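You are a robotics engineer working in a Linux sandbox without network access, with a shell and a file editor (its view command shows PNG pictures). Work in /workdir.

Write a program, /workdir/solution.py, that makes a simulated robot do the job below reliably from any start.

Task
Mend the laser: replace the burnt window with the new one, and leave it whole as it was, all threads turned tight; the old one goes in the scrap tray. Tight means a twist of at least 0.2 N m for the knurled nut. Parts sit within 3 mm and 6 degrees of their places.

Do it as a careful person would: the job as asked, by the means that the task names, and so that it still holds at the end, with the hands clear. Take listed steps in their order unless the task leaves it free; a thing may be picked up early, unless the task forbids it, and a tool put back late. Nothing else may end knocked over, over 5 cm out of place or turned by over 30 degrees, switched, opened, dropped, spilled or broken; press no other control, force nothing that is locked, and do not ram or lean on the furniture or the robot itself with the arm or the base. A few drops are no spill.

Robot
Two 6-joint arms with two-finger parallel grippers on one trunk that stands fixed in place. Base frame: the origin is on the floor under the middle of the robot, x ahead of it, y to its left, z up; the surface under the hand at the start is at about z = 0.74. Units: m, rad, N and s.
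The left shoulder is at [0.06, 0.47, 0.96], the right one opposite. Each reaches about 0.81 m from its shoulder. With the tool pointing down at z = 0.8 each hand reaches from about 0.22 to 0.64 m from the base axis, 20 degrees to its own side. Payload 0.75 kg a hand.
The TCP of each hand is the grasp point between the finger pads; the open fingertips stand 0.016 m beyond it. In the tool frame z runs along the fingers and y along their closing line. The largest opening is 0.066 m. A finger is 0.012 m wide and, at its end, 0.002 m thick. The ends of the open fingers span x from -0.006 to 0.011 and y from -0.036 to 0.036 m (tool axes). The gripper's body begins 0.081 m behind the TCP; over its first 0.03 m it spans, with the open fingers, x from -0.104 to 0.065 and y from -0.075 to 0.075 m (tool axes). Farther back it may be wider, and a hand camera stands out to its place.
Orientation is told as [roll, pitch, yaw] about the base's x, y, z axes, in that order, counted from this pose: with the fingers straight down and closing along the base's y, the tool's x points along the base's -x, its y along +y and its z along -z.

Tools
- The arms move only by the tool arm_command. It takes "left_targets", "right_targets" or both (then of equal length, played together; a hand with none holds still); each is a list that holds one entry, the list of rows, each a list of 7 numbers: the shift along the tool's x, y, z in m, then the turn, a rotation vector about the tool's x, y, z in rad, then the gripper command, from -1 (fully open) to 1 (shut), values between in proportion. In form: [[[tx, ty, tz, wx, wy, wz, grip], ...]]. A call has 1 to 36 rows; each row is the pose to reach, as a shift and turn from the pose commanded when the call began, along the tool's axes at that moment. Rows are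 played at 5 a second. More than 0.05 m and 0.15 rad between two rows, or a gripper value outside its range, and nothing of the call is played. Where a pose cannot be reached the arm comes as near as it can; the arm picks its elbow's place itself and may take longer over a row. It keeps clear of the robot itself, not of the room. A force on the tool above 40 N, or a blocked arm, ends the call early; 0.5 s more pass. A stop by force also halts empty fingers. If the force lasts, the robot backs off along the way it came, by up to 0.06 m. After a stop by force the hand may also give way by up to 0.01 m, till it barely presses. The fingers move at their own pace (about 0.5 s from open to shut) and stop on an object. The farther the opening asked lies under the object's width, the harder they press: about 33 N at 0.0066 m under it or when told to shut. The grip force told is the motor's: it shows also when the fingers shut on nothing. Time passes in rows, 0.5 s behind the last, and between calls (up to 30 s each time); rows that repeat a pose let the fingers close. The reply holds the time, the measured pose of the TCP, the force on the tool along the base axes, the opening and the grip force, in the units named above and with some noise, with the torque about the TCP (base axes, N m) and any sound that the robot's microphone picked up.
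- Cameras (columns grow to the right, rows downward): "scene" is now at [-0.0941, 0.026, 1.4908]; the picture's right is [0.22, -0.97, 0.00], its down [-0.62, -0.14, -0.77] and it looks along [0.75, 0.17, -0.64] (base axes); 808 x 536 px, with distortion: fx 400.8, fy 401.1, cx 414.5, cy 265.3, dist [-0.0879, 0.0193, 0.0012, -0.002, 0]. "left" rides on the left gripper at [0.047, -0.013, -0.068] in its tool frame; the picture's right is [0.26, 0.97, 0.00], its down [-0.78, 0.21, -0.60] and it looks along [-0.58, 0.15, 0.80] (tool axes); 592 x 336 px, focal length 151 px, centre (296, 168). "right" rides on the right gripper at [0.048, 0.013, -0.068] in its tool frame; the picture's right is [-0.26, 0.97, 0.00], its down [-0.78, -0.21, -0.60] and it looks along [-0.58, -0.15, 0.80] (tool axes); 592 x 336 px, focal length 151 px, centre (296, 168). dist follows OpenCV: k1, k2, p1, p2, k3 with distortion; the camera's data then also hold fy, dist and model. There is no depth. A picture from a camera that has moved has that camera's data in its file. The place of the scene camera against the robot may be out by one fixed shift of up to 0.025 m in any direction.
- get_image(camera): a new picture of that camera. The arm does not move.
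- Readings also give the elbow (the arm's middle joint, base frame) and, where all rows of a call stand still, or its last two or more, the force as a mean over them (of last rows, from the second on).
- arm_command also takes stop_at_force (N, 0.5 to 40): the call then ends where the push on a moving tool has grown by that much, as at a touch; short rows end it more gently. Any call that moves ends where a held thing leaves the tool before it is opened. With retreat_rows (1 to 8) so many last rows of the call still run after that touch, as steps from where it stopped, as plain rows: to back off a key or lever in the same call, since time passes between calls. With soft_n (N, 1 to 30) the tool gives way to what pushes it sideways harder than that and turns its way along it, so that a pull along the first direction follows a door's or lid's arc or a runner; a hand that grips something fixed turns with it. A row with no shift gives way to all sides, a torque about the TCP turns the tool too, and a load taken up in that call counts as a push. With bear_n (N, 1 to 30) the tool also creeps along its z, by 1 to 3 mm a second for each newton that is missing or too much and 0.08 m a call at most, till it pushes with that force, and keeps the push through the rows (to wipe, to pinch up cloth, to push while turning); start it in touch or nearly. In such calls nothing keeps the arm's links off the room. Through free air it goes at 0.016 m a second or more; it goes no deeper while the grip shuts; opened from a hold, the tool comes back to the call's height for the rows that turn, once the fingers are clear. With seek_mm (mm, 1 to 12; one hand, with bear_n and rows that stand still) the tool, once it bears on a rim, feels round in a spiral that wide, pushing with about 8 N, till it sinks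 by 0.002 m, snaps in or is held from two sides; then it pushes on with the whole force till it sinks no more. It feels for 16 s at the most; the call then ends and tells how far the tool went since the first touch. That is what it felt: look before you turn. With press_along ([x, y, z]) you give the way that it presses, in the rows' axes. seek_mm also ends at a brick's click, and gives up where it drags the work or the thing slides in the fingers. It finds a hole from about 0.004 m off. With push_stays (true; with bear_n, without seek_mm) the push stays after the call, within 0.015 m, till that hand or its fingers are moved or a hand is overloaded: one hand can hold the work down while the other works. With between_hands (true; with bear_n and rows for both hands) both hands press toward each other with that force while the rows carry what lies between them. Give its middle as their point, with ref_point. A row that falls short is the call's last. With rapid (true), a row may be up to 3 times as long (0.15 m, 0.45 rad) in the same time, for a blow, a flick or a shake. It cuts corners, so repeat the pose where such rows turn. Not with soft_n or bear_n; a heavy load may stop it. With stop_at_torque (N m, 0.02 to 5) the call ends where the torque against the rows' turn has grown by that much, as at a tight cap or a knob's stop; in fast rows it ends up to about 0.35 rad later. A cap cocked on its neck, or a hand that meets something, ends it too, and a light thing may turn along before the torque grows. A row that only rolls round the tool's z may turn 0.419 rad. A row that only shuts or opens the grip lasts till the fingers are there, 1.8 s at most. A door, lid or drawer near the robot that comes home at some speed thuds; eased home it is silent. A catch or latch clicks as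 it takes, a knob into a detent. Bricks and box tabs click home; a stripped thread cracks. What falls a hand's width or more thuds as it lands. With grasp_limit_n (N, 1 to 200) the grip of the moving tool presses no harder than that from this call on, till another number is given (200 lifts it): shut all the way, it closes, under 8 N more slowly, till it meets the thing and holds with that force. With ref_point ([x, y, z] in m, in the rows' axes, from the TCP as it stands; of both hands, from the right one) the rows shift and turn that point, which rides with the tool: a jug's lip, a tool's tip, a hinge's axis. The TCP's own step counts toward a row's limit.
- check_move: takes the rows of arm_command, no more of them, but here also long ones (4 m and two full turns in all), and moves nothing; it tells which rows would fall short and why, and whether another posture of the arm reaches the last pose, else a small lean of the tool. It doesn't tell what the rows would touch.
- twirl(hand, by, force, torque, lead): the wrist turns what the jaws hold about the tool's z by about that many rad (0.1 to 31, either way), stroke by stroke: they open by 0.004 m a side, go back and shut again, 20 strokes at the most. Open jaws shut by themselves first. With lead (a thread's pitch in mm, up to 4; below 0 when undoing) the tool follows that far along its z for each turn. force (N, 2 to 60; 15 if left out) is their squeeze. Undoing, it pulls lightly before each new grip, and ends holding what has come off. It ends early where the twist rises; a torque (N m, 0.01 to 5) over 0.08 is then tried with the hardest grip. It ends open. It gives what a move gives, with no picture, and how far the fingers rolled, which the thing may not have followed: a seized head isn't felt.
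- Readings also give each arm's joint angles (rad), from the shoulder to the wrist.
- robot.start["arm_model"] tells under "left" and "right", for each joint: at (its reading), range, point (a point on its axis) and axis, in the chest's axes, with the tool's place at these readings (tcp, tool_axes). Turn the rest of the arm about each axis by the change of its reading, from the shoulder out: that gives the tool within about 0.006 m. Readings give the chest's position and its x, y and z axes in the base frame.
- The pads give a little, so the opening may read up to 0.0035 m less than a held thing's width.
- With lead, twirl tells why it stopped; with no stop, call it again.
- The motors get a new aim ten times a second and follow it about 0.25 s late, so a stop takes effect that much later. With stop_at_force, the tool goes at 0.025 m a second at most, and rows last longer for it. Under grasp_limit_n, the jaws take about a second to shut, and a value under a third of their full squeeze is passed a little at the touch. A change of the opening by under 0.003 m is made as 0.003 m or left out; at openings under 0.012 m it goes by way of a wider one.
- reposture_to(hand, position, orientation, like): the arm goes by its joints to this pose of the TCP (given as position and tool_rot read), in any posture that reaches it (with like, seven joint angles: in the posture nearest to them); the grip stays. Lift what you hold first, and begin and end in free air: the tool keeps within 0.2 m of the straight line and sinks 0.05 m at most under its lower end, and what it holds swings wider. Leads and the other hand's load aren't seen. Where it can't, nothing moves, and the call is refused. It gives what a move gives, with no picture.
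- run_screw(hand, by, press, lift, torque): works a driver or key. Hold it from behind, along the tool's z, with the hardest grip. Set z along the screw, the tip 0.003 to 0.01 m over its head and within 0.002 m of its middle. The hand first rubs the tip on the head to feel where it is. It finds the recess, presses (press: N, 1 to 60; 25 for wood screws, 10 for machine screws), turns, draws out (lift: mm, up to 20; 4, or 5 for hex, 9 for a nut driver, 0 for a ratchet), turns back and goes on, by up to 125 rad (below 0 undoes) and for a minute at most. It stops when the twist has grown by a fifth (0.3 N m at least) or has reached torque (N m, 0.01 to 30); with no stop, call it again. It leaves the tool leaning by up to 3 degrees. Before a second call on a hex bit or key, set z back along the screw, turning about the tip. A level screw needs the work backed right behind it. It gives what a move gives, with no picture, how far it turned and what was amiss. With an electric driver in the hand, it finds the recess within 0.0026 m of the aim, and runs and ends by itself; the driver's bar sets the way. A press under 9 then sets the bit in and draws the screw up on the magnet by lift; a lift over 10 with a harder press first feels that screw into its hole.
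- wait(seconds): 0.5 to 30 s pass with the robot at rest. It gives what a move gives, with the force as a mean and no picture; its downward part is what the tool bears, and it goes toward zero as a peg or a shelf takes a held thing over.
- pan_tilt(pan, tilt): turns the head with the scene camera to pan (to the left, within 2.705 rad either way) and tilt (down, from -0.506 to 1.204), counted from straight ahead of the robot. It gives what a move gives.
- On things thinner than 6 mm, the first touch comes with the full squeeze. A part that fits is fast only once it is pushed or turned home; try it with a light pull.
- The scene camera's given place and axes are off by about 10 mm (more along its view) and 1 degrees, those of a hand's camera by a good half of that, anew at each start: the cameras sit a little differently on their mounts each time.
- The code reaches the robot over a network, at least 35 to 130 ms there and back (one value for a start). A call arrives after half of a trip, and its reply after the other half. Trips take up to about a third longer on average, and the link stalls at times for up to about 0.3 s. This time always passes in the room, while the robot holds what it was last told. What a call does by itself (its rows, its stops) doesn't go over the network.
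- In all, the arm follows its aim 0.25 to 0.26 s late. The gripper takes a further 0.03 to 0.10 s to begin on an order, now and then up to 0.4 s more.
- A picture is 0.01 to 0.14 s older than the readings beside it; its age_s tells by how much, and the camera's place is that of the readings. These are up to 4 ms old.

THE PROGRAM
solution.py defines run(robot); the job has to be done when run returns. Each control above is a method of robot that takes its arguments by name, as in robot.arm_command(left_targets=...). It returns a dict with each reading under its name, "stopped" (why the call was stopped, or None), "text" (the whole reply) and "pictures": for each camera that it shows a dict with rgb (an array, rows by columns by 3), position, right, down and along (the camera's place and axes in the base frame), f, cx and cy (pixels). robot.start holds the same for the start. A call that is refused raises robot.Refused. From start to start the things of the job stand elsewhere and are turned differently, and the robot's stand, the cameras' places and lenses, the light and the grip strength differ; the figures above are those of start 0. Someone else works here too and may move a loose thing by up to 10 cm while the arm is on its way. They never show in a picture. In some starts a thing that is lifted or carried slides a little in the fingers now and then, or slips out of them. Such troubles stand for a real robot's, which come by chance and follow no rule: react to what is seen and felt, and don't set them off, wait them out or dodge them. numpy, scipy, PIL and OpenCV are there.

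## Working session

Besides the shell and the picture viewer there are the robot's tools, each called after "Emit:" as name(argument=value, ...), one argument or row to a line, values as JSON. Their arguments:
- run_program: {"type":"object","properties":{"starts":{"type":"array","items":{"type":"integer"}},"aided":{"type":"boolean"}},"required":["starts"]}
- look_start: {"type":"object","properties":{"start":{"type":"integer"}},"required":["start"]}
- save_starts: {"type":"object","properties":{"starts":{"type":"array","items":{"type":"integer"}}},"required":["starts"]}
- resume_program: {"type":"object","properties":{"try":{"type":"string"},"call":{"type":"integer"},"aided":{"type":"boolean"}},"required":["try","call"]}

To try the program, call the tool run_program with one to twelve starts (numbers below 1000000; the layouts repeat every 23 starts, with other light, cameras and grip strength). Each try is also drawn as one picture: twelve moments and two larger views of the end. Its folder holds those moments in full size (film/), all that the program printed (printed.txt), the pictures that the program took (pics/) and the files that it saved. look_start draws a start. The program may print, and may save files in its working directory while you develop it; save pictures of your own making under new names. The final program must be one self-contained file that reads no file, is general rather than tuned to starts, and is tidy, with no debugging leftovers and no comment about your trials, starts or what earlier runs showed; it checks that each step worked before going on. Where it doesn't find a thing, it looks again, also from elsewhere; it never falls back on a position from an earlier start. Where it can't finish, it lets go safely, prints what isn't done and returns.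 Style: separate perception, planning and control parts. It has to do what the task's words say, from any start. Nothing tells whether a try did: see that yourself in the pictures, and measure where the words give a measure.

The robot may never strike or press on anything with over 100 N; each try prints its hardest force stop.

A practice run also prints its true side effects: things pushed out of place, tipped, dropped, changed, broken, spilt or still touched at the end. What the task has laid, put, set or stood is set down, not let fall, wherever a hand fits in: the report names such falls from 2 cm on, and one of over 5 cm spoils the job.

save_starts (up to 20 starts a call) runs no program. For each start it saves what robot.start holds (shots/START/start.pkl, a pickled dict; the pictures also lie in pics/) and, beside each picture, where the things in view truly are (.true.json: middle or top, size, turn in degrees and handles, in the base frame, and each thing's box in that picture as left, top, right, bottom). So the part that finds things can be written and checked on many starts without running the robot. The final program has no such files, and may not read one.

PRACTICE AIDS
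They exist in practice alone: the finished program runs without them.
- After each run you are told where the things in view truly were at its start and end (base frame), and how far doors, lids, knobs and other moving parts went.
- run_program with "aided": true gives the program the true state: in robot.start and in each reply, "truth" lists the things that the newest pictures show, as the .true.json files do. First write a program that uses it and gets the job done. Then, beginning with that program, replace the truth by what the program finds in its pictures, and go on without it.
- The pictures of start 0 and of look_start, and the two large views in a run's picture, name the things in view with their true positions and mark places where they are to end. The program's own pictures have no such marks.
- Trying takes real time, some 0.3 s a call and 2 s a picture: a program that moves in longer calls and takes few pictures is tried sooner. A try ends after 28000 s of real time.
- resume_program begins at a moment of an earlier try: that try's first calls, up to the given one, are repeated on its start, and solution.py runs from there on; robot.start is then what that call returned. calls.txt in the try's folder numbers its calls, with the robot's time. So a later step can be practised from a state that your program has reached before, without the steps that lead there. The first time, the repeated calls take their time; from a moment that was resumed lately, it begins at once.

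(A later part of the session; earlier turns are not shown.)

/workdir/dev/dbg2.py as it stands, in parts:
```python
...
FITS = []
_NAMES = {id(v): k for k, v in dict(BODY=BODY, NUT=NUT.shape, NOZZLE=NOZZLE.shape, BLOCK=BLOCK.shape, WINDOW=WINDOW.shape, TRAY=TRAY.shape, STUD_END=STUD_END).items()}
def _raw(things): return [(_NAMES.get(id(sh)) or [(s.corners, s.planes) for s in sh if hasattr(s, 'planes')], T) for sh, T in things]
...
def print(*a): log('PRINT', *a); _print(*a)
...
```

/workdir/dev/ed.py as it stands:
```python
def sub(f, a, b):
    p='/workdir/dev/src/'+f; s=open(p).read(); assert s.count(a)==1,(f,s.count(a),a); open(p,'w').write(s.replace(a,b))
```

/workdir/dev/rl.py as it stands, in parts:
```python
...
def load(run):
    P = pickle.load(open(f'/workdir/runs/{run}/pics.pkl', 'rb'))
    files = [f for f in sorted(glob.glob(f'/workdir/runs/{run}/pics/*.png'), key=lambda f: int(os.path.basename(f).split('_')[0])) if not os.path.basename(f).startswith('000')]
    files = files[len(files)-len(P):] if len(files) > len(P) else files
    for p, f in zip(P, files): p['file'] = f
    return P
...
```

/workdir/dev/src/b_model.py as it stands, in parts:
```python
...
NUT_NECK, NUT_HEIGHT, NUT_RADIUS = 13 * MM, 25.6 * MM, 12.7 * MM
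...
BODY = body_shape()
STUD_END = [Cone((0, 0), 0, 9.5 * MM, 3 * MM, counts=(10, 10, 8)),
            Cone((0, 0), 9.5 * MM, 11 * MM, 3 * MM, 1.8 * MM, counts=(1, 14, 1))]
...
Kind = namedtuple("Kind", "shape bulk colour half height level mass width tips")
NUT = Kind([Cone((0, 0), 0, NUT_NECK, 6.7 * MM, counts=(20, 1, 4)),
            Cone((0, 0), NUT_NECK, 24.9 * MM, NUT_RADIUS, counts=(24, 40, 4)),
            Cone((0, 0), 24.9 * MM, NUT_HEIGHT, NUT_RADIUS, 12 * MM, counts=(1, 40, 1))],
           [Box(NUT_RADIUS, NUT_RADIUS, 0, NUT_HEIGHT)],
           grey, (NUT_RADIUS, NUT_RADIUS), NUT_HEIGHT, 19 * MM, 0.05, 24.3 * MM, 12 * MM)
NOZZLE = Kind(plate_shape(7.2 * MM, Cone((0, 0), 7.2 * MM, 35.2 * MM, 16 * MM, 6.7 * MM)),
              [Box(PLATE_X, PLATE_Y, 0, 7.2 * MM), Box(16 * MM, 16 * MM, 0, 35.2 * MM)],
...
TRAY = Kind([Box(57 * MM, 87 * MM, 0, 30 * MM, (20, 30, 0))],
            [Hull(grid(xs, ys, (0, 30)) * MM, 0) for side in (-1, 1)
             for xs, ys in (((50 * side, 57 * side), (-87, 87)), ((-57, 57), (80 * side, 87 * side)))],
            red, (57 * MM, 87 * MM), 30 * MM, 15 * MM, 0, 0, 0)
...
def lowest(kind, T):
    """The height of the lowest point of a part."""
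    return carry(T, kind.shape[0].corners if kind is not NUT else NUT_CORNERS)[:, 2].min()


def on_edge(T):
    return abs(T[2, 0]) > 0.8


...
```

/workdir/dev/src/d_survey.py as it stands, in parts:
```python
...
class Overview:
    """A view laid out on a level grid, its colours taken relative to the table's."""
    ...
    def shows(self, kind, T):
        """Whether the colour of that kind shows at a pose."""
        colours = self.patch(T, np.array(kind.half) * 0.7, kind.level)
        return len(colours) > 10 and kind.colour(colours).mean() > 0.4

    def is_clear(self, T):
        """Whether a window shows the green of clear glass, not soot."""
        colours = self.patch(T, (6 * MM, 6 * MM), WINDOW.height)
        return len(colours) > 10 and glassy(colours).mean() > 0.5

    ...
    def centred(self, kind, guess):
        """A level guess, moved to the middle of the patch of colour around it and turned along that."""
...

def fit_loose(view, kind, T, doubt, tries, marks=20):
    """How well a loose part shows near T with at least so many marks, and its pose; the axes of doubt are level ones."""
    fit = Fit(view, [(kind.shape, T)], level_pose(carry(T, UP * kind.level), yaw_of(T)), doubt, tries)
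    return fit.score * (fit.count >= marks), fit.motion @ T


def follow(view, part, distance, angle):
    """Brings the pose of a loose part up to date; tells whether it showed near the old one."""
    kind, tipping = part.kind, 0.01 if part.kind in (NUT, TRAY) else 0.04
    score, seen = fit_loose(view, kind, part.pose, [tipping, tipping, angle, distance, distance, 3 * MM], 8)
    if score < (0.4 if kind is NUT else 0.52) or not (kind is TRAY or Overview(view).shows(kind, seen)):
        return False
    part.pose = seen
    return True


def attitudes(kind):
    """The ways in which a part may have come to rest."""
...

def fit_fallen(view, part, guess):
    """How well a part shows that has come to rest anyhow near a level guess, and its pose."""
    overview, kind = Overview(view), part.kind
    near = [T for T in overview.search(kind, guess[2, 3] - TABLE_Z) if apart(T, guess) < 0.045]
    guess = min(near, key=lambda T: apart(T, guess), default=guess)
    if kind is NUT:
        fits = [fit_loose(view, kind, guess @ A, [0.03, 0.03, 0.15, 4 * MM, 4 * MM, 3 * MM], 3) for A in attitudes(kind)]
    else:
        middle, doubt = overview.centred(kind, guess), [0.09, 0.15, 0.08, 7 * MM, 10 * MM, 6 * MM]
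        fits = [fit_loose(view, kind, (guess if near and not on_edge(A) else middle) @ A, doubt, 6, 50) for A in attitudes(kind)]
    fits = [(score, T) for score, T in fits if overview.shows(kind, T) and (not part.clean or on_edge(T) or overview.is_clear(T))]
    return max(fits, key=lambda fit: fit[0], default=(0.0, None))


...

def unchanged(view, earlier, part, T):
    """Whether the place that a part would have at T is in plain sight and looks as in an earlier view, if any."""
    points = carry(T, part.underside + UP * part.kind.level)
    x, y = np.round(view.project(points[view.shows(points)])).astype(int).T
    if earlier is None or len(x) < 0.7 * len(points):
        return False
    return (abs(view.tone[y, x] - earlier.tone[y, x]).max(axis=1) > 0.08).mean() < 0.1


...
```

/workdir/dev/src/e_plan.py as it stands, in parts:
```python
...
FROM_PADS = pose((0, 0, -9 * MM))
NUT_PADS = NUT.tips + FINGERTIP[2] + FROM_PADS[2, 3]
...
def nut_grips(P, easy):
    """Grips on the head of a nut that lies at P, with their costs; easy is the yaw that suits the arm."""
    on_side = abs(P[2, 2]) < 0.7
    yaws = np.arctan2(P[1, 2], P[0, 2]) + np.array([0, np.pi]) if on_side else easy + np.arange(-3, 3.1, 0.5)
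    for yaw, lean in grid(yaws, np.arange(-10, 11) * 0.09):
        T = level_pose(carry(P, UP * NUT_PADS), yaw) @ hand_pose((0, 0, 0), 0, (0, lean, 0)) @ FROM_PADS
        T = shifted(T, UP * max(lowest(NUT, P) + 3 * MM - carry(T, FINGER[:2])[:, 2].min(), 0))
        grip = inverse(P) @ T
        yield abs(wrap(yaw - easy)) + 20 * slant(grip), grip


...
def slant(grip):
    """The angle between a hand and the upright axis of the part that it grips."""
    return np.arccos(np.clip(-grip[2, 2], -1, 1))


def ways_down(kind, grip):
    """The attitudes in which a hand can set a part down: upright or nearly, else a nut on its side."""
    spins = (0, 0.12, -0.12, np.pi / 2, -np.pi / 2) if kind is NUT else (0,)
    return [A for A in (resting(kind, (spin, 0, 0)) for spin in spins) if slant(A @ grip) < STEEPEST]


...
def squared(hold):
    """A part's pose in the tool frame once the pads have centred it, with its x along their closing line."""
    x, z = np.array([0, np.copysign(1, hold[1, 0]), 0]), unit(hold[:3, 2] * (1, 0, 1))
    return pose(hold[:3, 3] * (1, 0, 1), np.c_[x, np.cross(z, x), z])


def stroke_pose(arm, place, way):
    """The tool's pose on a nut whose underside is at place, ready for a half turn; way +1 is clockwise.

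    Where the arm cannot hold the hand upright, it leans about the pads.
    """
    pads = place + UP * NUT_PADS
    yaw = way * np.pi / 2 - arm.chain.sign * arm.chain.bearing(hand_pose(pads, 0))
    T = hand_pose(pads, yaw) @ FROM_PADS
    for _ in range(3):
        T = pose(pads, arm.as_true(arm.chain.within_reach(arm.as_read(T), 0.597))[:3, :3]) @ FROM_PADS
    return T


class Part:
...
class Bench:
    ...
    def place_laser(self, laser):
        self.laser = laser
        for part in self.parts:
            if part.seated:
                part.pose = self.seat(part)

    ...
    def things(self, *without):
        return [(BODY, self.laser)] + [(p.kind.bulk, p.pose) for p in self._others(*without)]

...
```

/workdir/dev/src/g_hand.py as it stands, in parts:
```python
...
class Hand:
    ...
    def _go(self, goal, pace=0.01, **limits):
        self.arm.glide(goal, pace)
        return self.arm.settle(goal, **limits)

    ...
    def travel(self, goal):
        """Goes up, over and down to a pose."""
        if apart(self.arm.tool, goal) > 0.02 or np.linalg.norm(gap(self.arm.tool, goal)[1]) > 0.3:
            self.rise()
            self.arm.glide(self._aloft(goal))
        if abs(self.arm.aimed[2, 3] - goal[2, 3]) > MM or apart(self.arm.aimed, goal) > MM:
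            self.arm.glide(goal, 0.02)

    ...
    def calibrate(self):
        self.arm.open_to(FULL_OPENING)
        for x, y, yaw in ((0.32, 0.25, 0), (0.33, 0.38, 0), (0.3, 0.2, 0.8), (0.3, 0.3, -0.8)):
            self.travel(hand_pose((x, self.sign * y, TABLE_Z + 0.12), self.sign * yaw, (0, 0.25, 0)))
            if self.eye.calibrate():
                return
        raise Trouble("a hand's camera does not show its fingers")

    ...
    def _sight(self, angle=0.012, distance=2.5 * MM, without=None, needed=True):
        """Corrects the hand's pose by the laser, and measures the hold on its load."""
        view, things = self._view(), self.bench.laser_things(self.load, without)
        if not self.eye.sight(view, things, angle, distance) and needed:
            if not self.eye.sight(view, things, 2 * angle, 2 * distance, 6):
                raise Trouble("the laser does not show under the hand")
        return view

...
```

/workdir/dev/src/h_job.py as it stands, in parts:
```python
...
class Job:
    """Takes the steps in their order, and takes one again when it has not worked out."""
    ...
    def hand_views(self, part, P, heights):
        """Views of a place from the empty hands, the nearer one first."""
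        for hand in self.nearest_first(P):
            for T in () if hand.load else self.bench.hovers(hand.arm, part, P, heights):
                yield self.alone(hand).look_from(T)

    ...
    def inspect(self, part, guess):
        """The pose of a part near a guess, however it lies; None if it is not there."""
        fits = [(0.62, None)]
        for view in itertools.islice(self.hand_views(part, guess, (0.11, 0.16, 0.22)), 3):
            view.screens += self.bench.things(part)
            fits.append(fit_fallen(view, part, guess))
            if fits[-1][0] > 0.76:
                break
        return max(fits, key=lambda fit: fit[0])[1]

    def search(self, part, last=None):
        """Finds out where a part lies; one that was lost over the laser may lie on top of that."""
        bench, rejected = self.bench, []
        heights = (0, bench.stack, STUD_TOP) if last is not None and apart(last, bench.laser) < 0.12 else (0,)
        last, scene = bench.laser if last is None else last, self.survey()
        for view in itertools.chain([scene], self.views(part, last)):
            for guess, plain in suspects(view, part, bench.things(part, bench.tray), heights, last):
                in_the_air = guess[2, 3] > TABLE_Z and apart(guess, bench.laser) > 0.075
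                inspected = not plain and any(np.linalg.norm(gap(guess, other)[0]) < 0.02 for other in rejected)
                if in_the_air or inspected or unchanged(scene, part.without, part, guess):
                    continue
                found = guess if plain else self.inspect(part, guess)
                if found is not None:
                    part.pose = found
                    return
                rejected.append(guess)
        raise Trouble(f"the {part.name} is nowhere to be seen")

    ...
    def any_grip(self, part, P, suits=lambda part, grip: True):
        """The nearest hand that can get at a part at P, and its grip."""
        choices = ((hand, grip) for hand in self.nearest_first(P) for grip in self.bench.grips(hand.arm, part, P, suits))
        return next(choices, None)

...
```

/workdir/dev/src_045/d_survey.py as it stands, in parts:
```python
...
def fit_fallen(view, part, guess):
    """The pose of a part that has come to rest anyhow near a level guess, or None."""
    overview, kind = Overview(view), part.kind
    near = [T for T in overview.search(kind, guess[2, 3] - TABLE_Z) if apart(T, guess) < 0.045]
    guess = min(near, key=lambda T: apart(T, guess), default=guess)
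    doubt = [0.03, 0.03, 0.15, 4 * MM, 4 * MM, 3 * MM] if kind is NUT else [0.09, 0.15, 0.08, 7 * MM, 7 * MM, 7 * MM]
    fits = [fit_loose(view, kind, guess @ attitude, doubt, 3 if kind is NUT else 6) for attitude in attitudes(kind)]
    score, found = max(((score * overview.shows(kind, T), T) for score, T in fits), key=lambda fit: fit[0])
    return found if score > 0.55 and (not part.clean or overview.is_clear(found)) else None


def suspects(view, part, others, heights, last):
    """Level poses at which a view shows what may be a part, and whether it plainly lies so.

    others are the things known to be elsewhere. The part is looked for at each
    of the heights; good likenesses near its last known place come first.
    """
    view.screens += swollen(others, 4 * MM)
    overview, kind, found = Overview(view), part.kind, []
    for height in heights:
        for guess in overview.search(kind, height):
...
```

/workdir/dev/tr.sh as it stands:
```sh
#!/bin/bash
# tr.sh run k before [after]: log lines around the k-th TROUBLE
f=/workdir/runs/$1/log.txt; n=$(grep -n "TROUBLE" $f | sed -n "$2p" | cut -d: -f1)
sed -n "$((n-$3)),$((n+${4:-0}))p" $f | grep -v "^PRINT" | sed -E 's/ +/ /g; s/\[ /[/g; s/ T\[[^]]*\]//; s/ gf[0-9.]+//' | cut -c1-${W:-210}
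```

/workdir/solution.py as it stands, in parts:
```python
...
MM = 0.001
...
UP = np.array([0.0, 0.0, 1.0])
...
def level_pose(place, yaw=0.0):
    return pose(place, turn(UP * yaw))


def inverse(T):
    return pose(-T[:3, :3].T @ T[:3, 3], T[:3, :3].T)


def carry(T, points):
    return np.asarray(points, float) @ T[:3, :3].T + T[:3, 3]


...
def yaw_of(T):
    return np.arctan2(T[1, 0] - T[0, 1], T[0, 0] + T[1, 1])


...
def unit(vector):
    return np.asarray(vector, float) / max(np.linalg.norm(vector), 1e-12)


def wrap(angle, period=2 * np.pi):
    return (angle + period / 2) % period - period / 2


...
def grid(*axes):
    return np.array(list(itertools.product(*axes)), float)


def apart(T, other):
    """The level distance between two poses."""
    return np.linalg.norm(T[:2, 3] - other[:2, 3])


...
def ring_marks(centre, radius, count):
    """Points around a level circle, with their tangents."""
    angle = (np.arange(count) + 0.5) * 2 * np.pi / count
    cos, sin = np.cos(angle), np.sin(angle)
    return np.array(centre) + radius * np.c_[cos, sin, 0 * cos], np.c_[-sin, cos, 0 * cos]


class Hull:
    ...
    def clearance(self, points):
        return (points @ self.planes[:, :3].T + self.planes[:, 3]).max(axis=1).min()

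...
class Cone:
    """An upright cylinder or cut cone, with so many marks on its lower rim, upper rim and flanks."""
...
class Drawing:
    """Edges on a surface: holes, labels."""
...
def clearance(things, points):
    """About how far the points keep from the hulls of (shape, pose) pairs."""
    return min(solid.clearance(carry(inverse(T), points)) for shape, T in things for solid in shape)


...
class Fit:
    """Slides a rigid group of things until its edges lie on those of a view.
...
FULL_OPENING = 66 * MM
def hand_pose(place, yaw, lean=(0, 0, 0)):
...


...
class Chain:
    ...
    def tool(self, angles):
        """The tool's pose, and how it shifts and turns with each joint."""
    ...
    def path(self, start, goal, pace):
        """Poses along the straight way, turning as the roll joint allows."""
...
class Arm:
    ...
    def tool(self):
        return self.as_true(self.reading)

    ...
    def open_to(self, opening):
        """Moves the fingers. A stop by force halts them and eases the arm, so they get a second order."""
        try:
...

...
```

```bash
cd /workdir; W=190 dev/tr.sh 046_start307 1 44 0 | grep -v "^ fit" | cut -c1-170 | head -48
```

```text
#56 t132 arm r 12r [-32.3 11. 98.1] g-0.80 p[496.1 -27. 838.1] r[-8.6 19.2 160.1] F[9.1 11.1 1.4] w60.0 
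#57 image right
 found [514.9 -45.7 738.1] [-0.3 -0.5 68.4] [('new ', [517.0, -35.0, 746.0], 161.0, 0), ('burn', [443.0, 110.0, 826.0], -90.0, 0)]
#58 t136 arm r 12r [5.3 6.2 46.9] g-0.80 p[512.9 -33.9 792.2] r[-8.9 19.6 157.7] F[-9.5 -10.7 -0.5] w60.0 
#59 t136 arm r 1r [0. 3.3 0.2] g-0.80 p[513.9 -34.9 797.7] r[-8.3 19.5 158. ] F[-13.9 -14.7 1.2] w60.0 
#60 t137 arm r 1r [0.6 0.3 1.9] g-0.80 p[514.5 -35.1 793.7] r[-8.8 19.6 157.4] F[8.3 9.3 1.5] w60.0 
#61 t139 arm r 4r [-1.2 1.4 1.5] g-0.80 p[513.2 -38.1 784.7] r[-8.6 19.3 158. ] F[4.4 4.8 -1.5] w60.0 
#62 t140 arm r 4r [-0.1 0.3 -2.2] g-0.80 p[513.1 -40. 784.5] r[-8.1 19.5 158.1] F[6.4 5.6 -2.5] w60.0 
 settle True 4 [-2.1 -1. 0.3] [0.1 0.2 0. ] st 0.574
#63 image right
 found [514.7 -46.2 737.2] [-0.8 -1.1 68. ] [('new ', [517.0, -35.0, 746.0], 161.0, 0), ('burn', [443.0, 110.0, 826.0], -90.0, 0)]
#64 t144 arm r 13r [4.8 -2. 26.7] g-0.80 p[525.5 -38.3 764.4] r[-9.4 20.3 157.2] F[-10.4 -11.6 -0.6] w60.0 
#65 t145 arm r 1r [-2.5 3.4 3. ] g-0.80 p[523.9 -40. 761.1] r[-8.9 20. 157.3] F[-5.9 -6.9 -0.2] w60.0 
#66 t146 arm r 1r [0.1 1.3 1.2] g-0.80 p[524.7 -40. 761. ] r[-9.1 20.2 157.3] F[-6.6 -7.1 -0.3] w60.0 
#67 t146 arm r 1r [-0.6 0.9 0.1] g-0.80 p[523.8 -41.5 759. ] r[-8.7 20.2 157.5] F[11.8 14.4 -2. ] w60.0 
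#68 t147 arm r 1r [-0.5 0. 0.1] g-0.80 p[522.3 -42. 758. ] r[-8.4 19.8 157.6] F[-12.1 -12.9 0.1] w60.0 
#69 t148 arm r 1r [0.4 -1.5 -0.3] g-0.80 p[524.1 -41. 760.8] r[-8.7 20.1 157.6] F[-12.1 -13.3 0.6] w60.0 
#70 t149 arm r 1r [-0.2 -0.2 0. ] g-0.80 p[524.7 -39.5 760.6] r[-9.3 20.1 157.3] F[10.5 12.3 -0.9] w60.0 
#71 t150 arm r 1r [0.4 1.9 0. ] g-0.80 p[525.3 -41.6 760.7] r[-8.8 20.5 157.1] F[-1.6 -2.3 -1. ] w60.0 
#72 t151 arm r 1r [0.4 -0.6 0.4] g-0.80 p[523.6 -41. 760.1] r[-8.7 19.9 157.6] F[-7.1 -7.3 -0.4] w60.0 
 settle False 8 [-1. -2.1 -3.4] [-0.3 0. -0.1] st 0.578
#73 t153 arm r 9r [-2.1 -1.8 -12.6] g-0.80 p[519.7 -40.8 767.5] r[-8.9 20.1 157.4] F[13.8 14.8 -3.6] w60.0 
#74 t156 arm r 10r [5.2 -2. 8.9] g-0.80 p[525.7 -39.1 760.1] r[-9.3 20.3 157.9] F[14.6 16.6 -3.3] w60.0 
#75 t156 arm r 1r [-2.3 2.5 0.4] g-0.80 p[523.7 -42.3 760.5] r[-8.4 20. 157.3] F[-10.8 -12. -0.4] w60.0 
#76 t157 arm r 1r [0.1 -1. 0.1] g-0.80 p[525.4 -40. 760.9] r[-9.2 20.2 157.2] F[13.5 14.7 -2.6] w60.0 
#77 t158 arm r 1r [-0.3 1. 0.2] g-0.80 p[524.1 -42.4 759.4] r[-8.5 20.1 157.3] F[-7.3 -9.6 -1.5] w60.0 
#78 t159 arm r 1r [0.1 -1.2 -0. ] g-0.80 p[524.6 -41. 758.6] r[-8.9 20.2 157.4] F[14.7 16. -3. ] w60.0 
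#79 t160 arm r 1r [-0.3 1. -0. ] g-0.80 p[524.3 -41.9 758.4] r[-8.7 20.1 157.4] F[-0.4 -0.9 -3.4] w60.0 
#80 t160 arm r 1r [-1.5 -0.2 -0.4] g-0.80 p[523.1 -42. 758.4] r[-8.4 20.1 157.5] F[-2. -2.1 -1.8] w60.0 
#81 t161 arm r 1r [2.1 0.1 0.7] g-0.80 p[523.7 -41.1 760.6] r[-8.6 20.1 157.5] F[-9.1 -9.9 -0.3] w60.0 
#82 t162 arm r 1r [0.7 -0.1 0.1] g-0.80 p[524.2 -41.6 760.6] r[-8.7 19.9 157.4] F[-8.4 -8.3 -0.8] w60.0 
 settle False 8 [-1.6 -1.5 -3.9] [-0.3 0. 0.1] st 0.578
#83 t164 arm r 9r [-2.7 -0.2 -12.6] g-0.80 p[518.8 -41.1 771.4] r[-8.8 20.2 157.3] F[-3.3 -4.7 -1.3] w60.0 
#84 t167 arm r 10r [3.6 -2.5 11.7] g-0.80 p[526.1 -37.3 763.4] r[-9.9 20.3 157.3] F[12.2 14.2 -2. ] w60.0 
#85 t168 arm r 1r [-1. 4.3 1.9] g-0.80 p[523.7 -41.6 759.8] r[-8.7 20.1 157.6] F[-7.4 -7. -1.4] w60.0 
#86 t169 arm r 1r [-1.1 -1.6 -0.1] g-0.80 p[524.8 -40.6 760.1] r[-9.2 20.3 157.3] F[14.1 14.6 -2.1] w60.0 
#87 t169 arm r 1r [-0.4 1.3 0.2] g-0.80 p[524.3 -41.9 758.3] r[-8.9 20.4 157.5] F[0.5 -0.5 -2.3] w60.0 
#88 t170 arm r 1r [-0.7 0.3 0. ] g-0.80 p[522.4 -42.8 757.5] r[-8.4 19.9 157.6] F[-9.9 -11.9 -1.1] w60.0 
 settle True 4 [0.2 -0.3 -0.8] [-0. -0.1 -0. ] st 0.577
#89 t172 arm r 2r [0. 0. 0.] g1.00 p[524. -42.2 760.3] r[-8.6 20.1 157.5] F[4.5 5.5 -0.8] w43.9 
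#90 t173 arm r 2r [0. 0. 0.] g-0.80 p[523.8 -41.9 760.4] r[-8.5 20.1 157.7] F[-5.3 -7. -1.1] w60.0 
#91 t175 arm r 10r [-1.3 -0.9 -12.2] g-0.80 p[519.2 -40.8 770.1] r[-8.9 20.2 157.5] F[11.1 12.7 -1.7] w60.0 
!! TROUBLE in _grip: the fingers do not get a hold of the new window
```

```bash
cd /workdir; cat > /tmp/e.py <<'E'
exec(open('/workdir/dev/ed.py').read())
sub('b_model.py','''NOZZLE = Kind(''','''# The marks of a nut spread evenly, and its bore, to tell which way up it lies.
FALLEN_NUT = [Cone((0, 0), 0, NUT_NECK, 6.7 * MM, counts=(16, 10, 6)), Cone((0, 0), NUT_NECK, 25.3 * MM, NUT_RADIUS),
              Drawing(ring_marks((0, 0, 0), 2.8 * MM, 10))]
NOZZLE = Kind(''')
sub('d_survey.py','''def fit_loose(view, kind, T, doubt, tries, marks=20):
    """How well a loose part shows near T with at least so many marks, and its pose; the axes of doubt are level ones."""
    fit = Fit(view, [(kind.shape, T)], level_pose(carry(T, UP * kind.level), yaw_of(T)), doubt, tries)
''','''def fit_loose(view, kind, T, doubt, tries, marks=20, shape=None):
    """How well a loose part shows near T with at least so many marks, and its pose; the axes of doubt are level ones."""
    fit = Fit(view, [(shape or kind.shape, T)], level_pose(carry(T, UP * kind.level), yaw_of(T)), doubt, tries)
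''')
sub('d_survey.py','''    if score < (0.4 if kind is NUT else 0.52) or not (kind is TRAY or Overview(view).shows(kind, seen)):
        return False
    part.pose = seen
    return True
''','''    # A nut may mirror the table, so its outline alone will do if that fits well.
    coloured = kind is TRAY or kind is NUT and score > 0.62 or Overview(view).shows(kind, seen)
    if score < (0.4 if kind is NUT else 0.52) or not coloured:
        return False
    part.pose = seen
    return True
''')
sub('d_survey.py','''def fit_fallen(view, part, guess):''','''def fit_fallen(view, part, guess, laser):''')
sub('d_survey.py','''        fits = [fit_loose(view, kind, guess @ A, [0.03, 0.03, 0.15, 4 * MM, 4 * MM, 3 * MM], 3) for A in attitudes(kind)]
    else:
        middle, doubt = overview.centred(kind, guess), [0.09, 0.15, 0.08, 7 * MM, 10 * MM, 6 * MM]
        fits = [fit_loose(view, kind, (guess if near and not on_edge(A) else middle) @ A, doubt, 6, 50) for A in attitudes(kind)]
    fits = [(score, T) for score, T in fits if overview.shows(kind, T) and (not part.clean or on_edge(T) or overview.is_clear(T))]
    return max(fits, key=lambda fit: fit[0], default=(0.0, None))
''','''        doubt = [0.03, 0.03, 0.15, 4 * MM, 4 * MM, 3 * MM]
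        fits = [fit_loose(view, kind, guess @ A, doubt, 4, 40, FALLEN_NUT) for A in attitudes(kind)]
    else:
        middle, doubt = overview.centred(kind, guess), [0.09, 0.15, 0.08, 7 * MM, 10 * MM, 6 * MM]
        fits = [fit_loose(view, kind, (guess if near and not on_edge(A) else middle) @ A, doubt, 6, 50) for A in attitudes(kind)]

    def likely(score, T):
        foot = np.r_[carry(T, UP * kind.level)[:2], lowest(kind, T) + 4 * MM]
        coloured = kind is NUT and score > 0.72 or overview.shows(kind, T)
        clean = not part.clean or on_edge(T) or overview.is_clear(T)
        return coloured and clean and (on_edge(T) or clearance([(BODY[:3], laser)], foot[None]) > 0)
    # The few marks of an upright nut also fit one that stands on its head.
    return max((fit for fit in fits if likely(*fit)), default=(0.0, None),
               key=lambda fit: fit[0] - 0.07 * (kind is NUT and fit[1][2, 2] > 0.7))
''')
sub('d_survey.py','''def unchanged(view, earlier, part, T):
    """Whether the place that a part would have at T is in plain sight and looks as in an earlier view, if any."""''',
'''def unchanged(view, earlier, part, T, share=0.7):
    """Whether that share of a part's place at T is in sight, and looks as in an earlier view, if there is one."""''')
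sub('d_survey.py','len(x) < 0.7 * len(points)','len(x) < share * len(points)')
sub('h_job.py','unchanged(scene, part.without, part, guess):','unchanged(scene, part.without, part, guess, 0.1 if view is scene else 0.7):')
sub('h_job.py','''        fits = [(0.62, None)]
        for view in itertools.islice(self.hand_views(part, guess, (0.11, 0.16, 0.22)), 3):
            view.screens += self.bench.things(part)
            fits.append(fit_fallen(view, part, guess))
            if fits[-1][0] > 0.76:''','''        fits = [(0.6, None)]
        for view in itertools.islice(self.hand_views(part, guess, (0.1, 0.15, 0.22)), 3):
            view.screens += self.bench.things(part)
            fits.append(fit_fallen(view, part, guess, self.bench.laser))
            if fits[-1][0] > 0.74:''')
sub('g_hand.py','''        self.arm.open_to(FULL_OPENING)
        self.travel(T)
        return self.eye.view()
''','''        """The view from a pose, set right by the laser where that is near."""
        self.arm.open_to(FULL_OPENING)
        self.travel(T)
        return self._sight(0.01, 6 * MM, needed=False) if apart(T, self.bench.laser) < 0.2 else self.eye.view()
''')
sub('g_hand.py','''        for _ in range(3):
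            self._go(goal, 0.005, height=MM)
            if abs(arm.tool[2, 3] - goal[2, 3]) < 2 * MM and apart(arm.tool, goal) < 4 * MM:
                arm.open_to(0)
                if abs(arm.opening - part.kind.width) < 2.5 * MM and abs(arm.tool[2, 3] - goal[2, 3]) < 2.3 * MM:''',
'''        for highest in np.array([2.3, 3 if part.seated else 4, 3 if part.seated else 5]) * MM:
            self._go(goal, 0.005, height=MM)
            if -2 * MM < arm.tool[2, 3] - goal[2, 3] < highest and apart(arm.tool, goal) < 4 * MM:
                arm.open_to(0)
                if abs(arm.opening - part.kind.width) < 2.5 * MM and -2.3 * MM < arm.tool[2, 3] - goal[2, 3] < highest:''')
sub('e_plan.py','''    """Grips on the head of a nut that lies at P, with their costs; easy is the yaw that suits the arm."""
    on_side = abs(P[2, 2]) < 0.7
    yaws = np.arctan2(P[1, 2], P[0, 2]) + np.array([0, np.pi]) if on_side else easy + np.arange(-3, 3.1, 0.5)
    for yaw, lean in grid(yaws, np.arange(-10, 11) * 0.09):
        T = level_pose(carry(P, UP * NUT_PADS), yaw) @ hand_pose((0, 0, 0), 0, (0, lean, 0)) @ FROM_PADS
''','''    """Grips on a nut that lies at P, with their costs; easy is the yaw that suits the arm.

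    The fingers take its head, or both ends of one that lies on its side.
    """
    if abs(P[2, 2]) < 0.7:
        ways = [(np.arctan2(P[1, 2], P[0, 2]) + k * np.pi / 2, NUT_HEIGHT / 2 if k % 2 else NUT_PADS) for k in range(4)]
    else:
        ways = [(easy + swing, NUT_PADS) for swing in np.arange(-3, 3.1, 0.5)]
    for (yaw, along), lean in itertools.product(ways, np.arange(-10, 11) * 0.09):
        T = level_pose(carry(P, UP * along), yaw) @ hand_pose((0, 0, 0), 0, (0, lean, 0)) @ FROM_PADS
''')
sub('e_plan.py','yield abs(wrap(yaw - easy)) + 20 * slant(grip), grip','yield abs(wrap(yaw - easy)) + 20 * slant(grip) + 5 * abs(lean) + 10 * by_ends(grip), grip')
sub('e_plan.py','''def ways_down(kind, grip):''','''def by_ends(grip):
    """Whether the fingers close along a nut's axis."""
    return abs(grip[2, 1]) > 0.7


def ways_down(kind, grip):''')
sub('e_plan.py','''    x, z = np.array([0, np.copysign(1, hold[1, 0]), 0]), unit(hold[:3, 2] * (1, 0, 1))
''','''    if by_ends(inverse(hold)):
        return hold
    x, z = np.array([0, np.copysign(1, hold[1, 0]), 0]), unit(hold[:3, 2] * (1, 0, 1))
''')
p='/workdir/dev/dbg2.py'; s=open(p).read()
s=s.replace("STUD_END=STUD_END)","STUD_END=STUD_END, FALLEN_NUT=FALLEN_NUT)")
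open(p,'w').write(s)
E
python3 /tmp/e.py; dev/mk.sh; cat > dev/t_nut.py <<'E'
import sys; sys.path.insert(0,'/workdir')
from solution import *
import pickle, time
class R: start=pickle.load(open('/workdir/shots/0/start.pkl','rb'))
j=Job(R); b=j.bench; b.place_laser(level_pose((0.443,0.01,0.74))); b.tray.pose=level_pose((0.448,0.28,0.74))
nut=b.nuts[0]; nut.seated=False
A=attitudes(NUT); A=A[:2]+A[2:8:2]+A[9::3]
ys=[-0.3,-0.15,-0.1,-0.05,0.01,0.07,0.12,0.16,0.28,0.4]
print('    ',ys)
for x in [0.18,0.195,0.21,0.23,0.25,0.3,0.36,0.378,0.44,0.508,0.53,0.57,0.6]:
    row=[]
    for y in ys:
        if abs(x-0.443)<0.062 and abs(y-0.01)<0.097: row.append('laser  '); continue
        s=''
        for a in A:
            c=j.any_grip(nut,level_pose((x,y,0.74))@a)
            s+='.' if c is None else 'e' if by_ends(c[1]) else str(int(slant(c[1])/0.35))
        row.append(s)
    print(f'{x:.3f}',' '.join(row),flush=True)
E
time timeout 570 python3 dev/t_nut.py
```

```text
     [-0.3, -0.15, -0.1, -0.05, 0.01, 0.07, 0.12, 0.16, 0.28, 0.4]
0.180 2...... 2.e.... 2.e.... 2.e.... 2.e.... 2.e.... 2.e.... 2.e.... 2.e.... 2......
0.195 16e.... 16e11e7 16e11e7 16e11e7 16e11e7 16e11e7 16e11e7 16e11e7 16e.1e7 17e....
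0.210 16e12e6 16e11e6 16e11e6 16e12e6 16e21e6 16e11e6 16e11e6 16e11e6 16e21e6 17e22e6
0.230 06e12e5 06e11e5 06e11e5 06e12e5 06e21e5 06e21e5 06e11e5 06e11e5 06e21e5 07e22e5
0.250 06e1254 06e1154 06e1254 06e2254 06e22e4 06e22e4 06e21e4 06e11e4 06e21e4 06e2254
0.300 0621213 0611212 0611311 0613321 0633311 0623311 0613221 0612221 0613221 0613133
0.360 0611212 0611312 0615411 0625521 06e5521 06e5521 0644521 0635221 06e55e1 0633122
0.378 0611211 0611322 06155e1 16e66.1 16e66.2 16e55e1 0645522 063e3e1 06e.... 063312e
0.440 0611212 0612442 161eeee laser   laser   laser   175ee2e 0844e34 0732243 063e11e
0.508 0612212 0613332 061ee5e 1...... ....... 1...... 074ee2e 0733e2e 062ee2. 063e214
0.530 0612312 0613432 061eee. 162.... ....... 166.... 074e424 0734323 07e32e5 0632213
0.570 0614511 06155e1 061e5e1 16.e5e3 ....... 1665e1e 0655e2e 0745523 0735422 0614412
0.600 06e5e11 06ee6e1 16ee6e1 16.e6e2 26.ee2e 16e6e1e 16e6e1e 06e6612 06ee512 06e5512
real	0m53.657s
user	0m53.674s
sys	0m0.064s
```

```bash
cd /workdir; ls; ls dev dev/src; wc -l dev/src/*.py; cat dev/mk.sh
```

```text
__pycache__
dev
pics
runs
shots
solution.py
start0
surv
dev:
Ts.pkl
cams6.pkl
dbg.py
dbg2.py
dbg3.py
ed.py
exp1.py
exp2.py
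exp3.py
fing.pkl
fing.py
fing2.py
fr.py
fr2.py
fr3.py
g.pkl
geo1.py
geo2.py
geo3.py
he.py
kin.py
lib0.py
mk.sh
mont.py
mount.pkl
pnp0.py
rl.py
src
src_042
src_045
src_old
st.py
st2.py
t1.py
t_nut.py
t_plan.py
tr.sh
trk.py
x0.py
x1.py
x2.py
x3.py
zoom.py

dev/src:
a_geom.py
b_model.py
c_view.py
d_survey.py
e_chain.py
e_plan.py
f_arm.py
g_hand.py
h_job.py
   243 dev/src/a_geom.py
   153 dev/src/b_model.py
   210 dev/src/c_view.py
   237 dev/src/d_survey.py
   133 dev/src/e_chain.py
   284 dev/src/e_plan.py
   200 dev/src/f_arm.py
   494 dev/src/g_hand.py
   281 dev/src/h_job.py
  2235 total
#!/bin/bash
# usage: mk.sh [extra files...]  -> solution.py
cd /workdir; cat dev/src/*.py "$@" > solution.py; python3 -m py_compile solution.py
```

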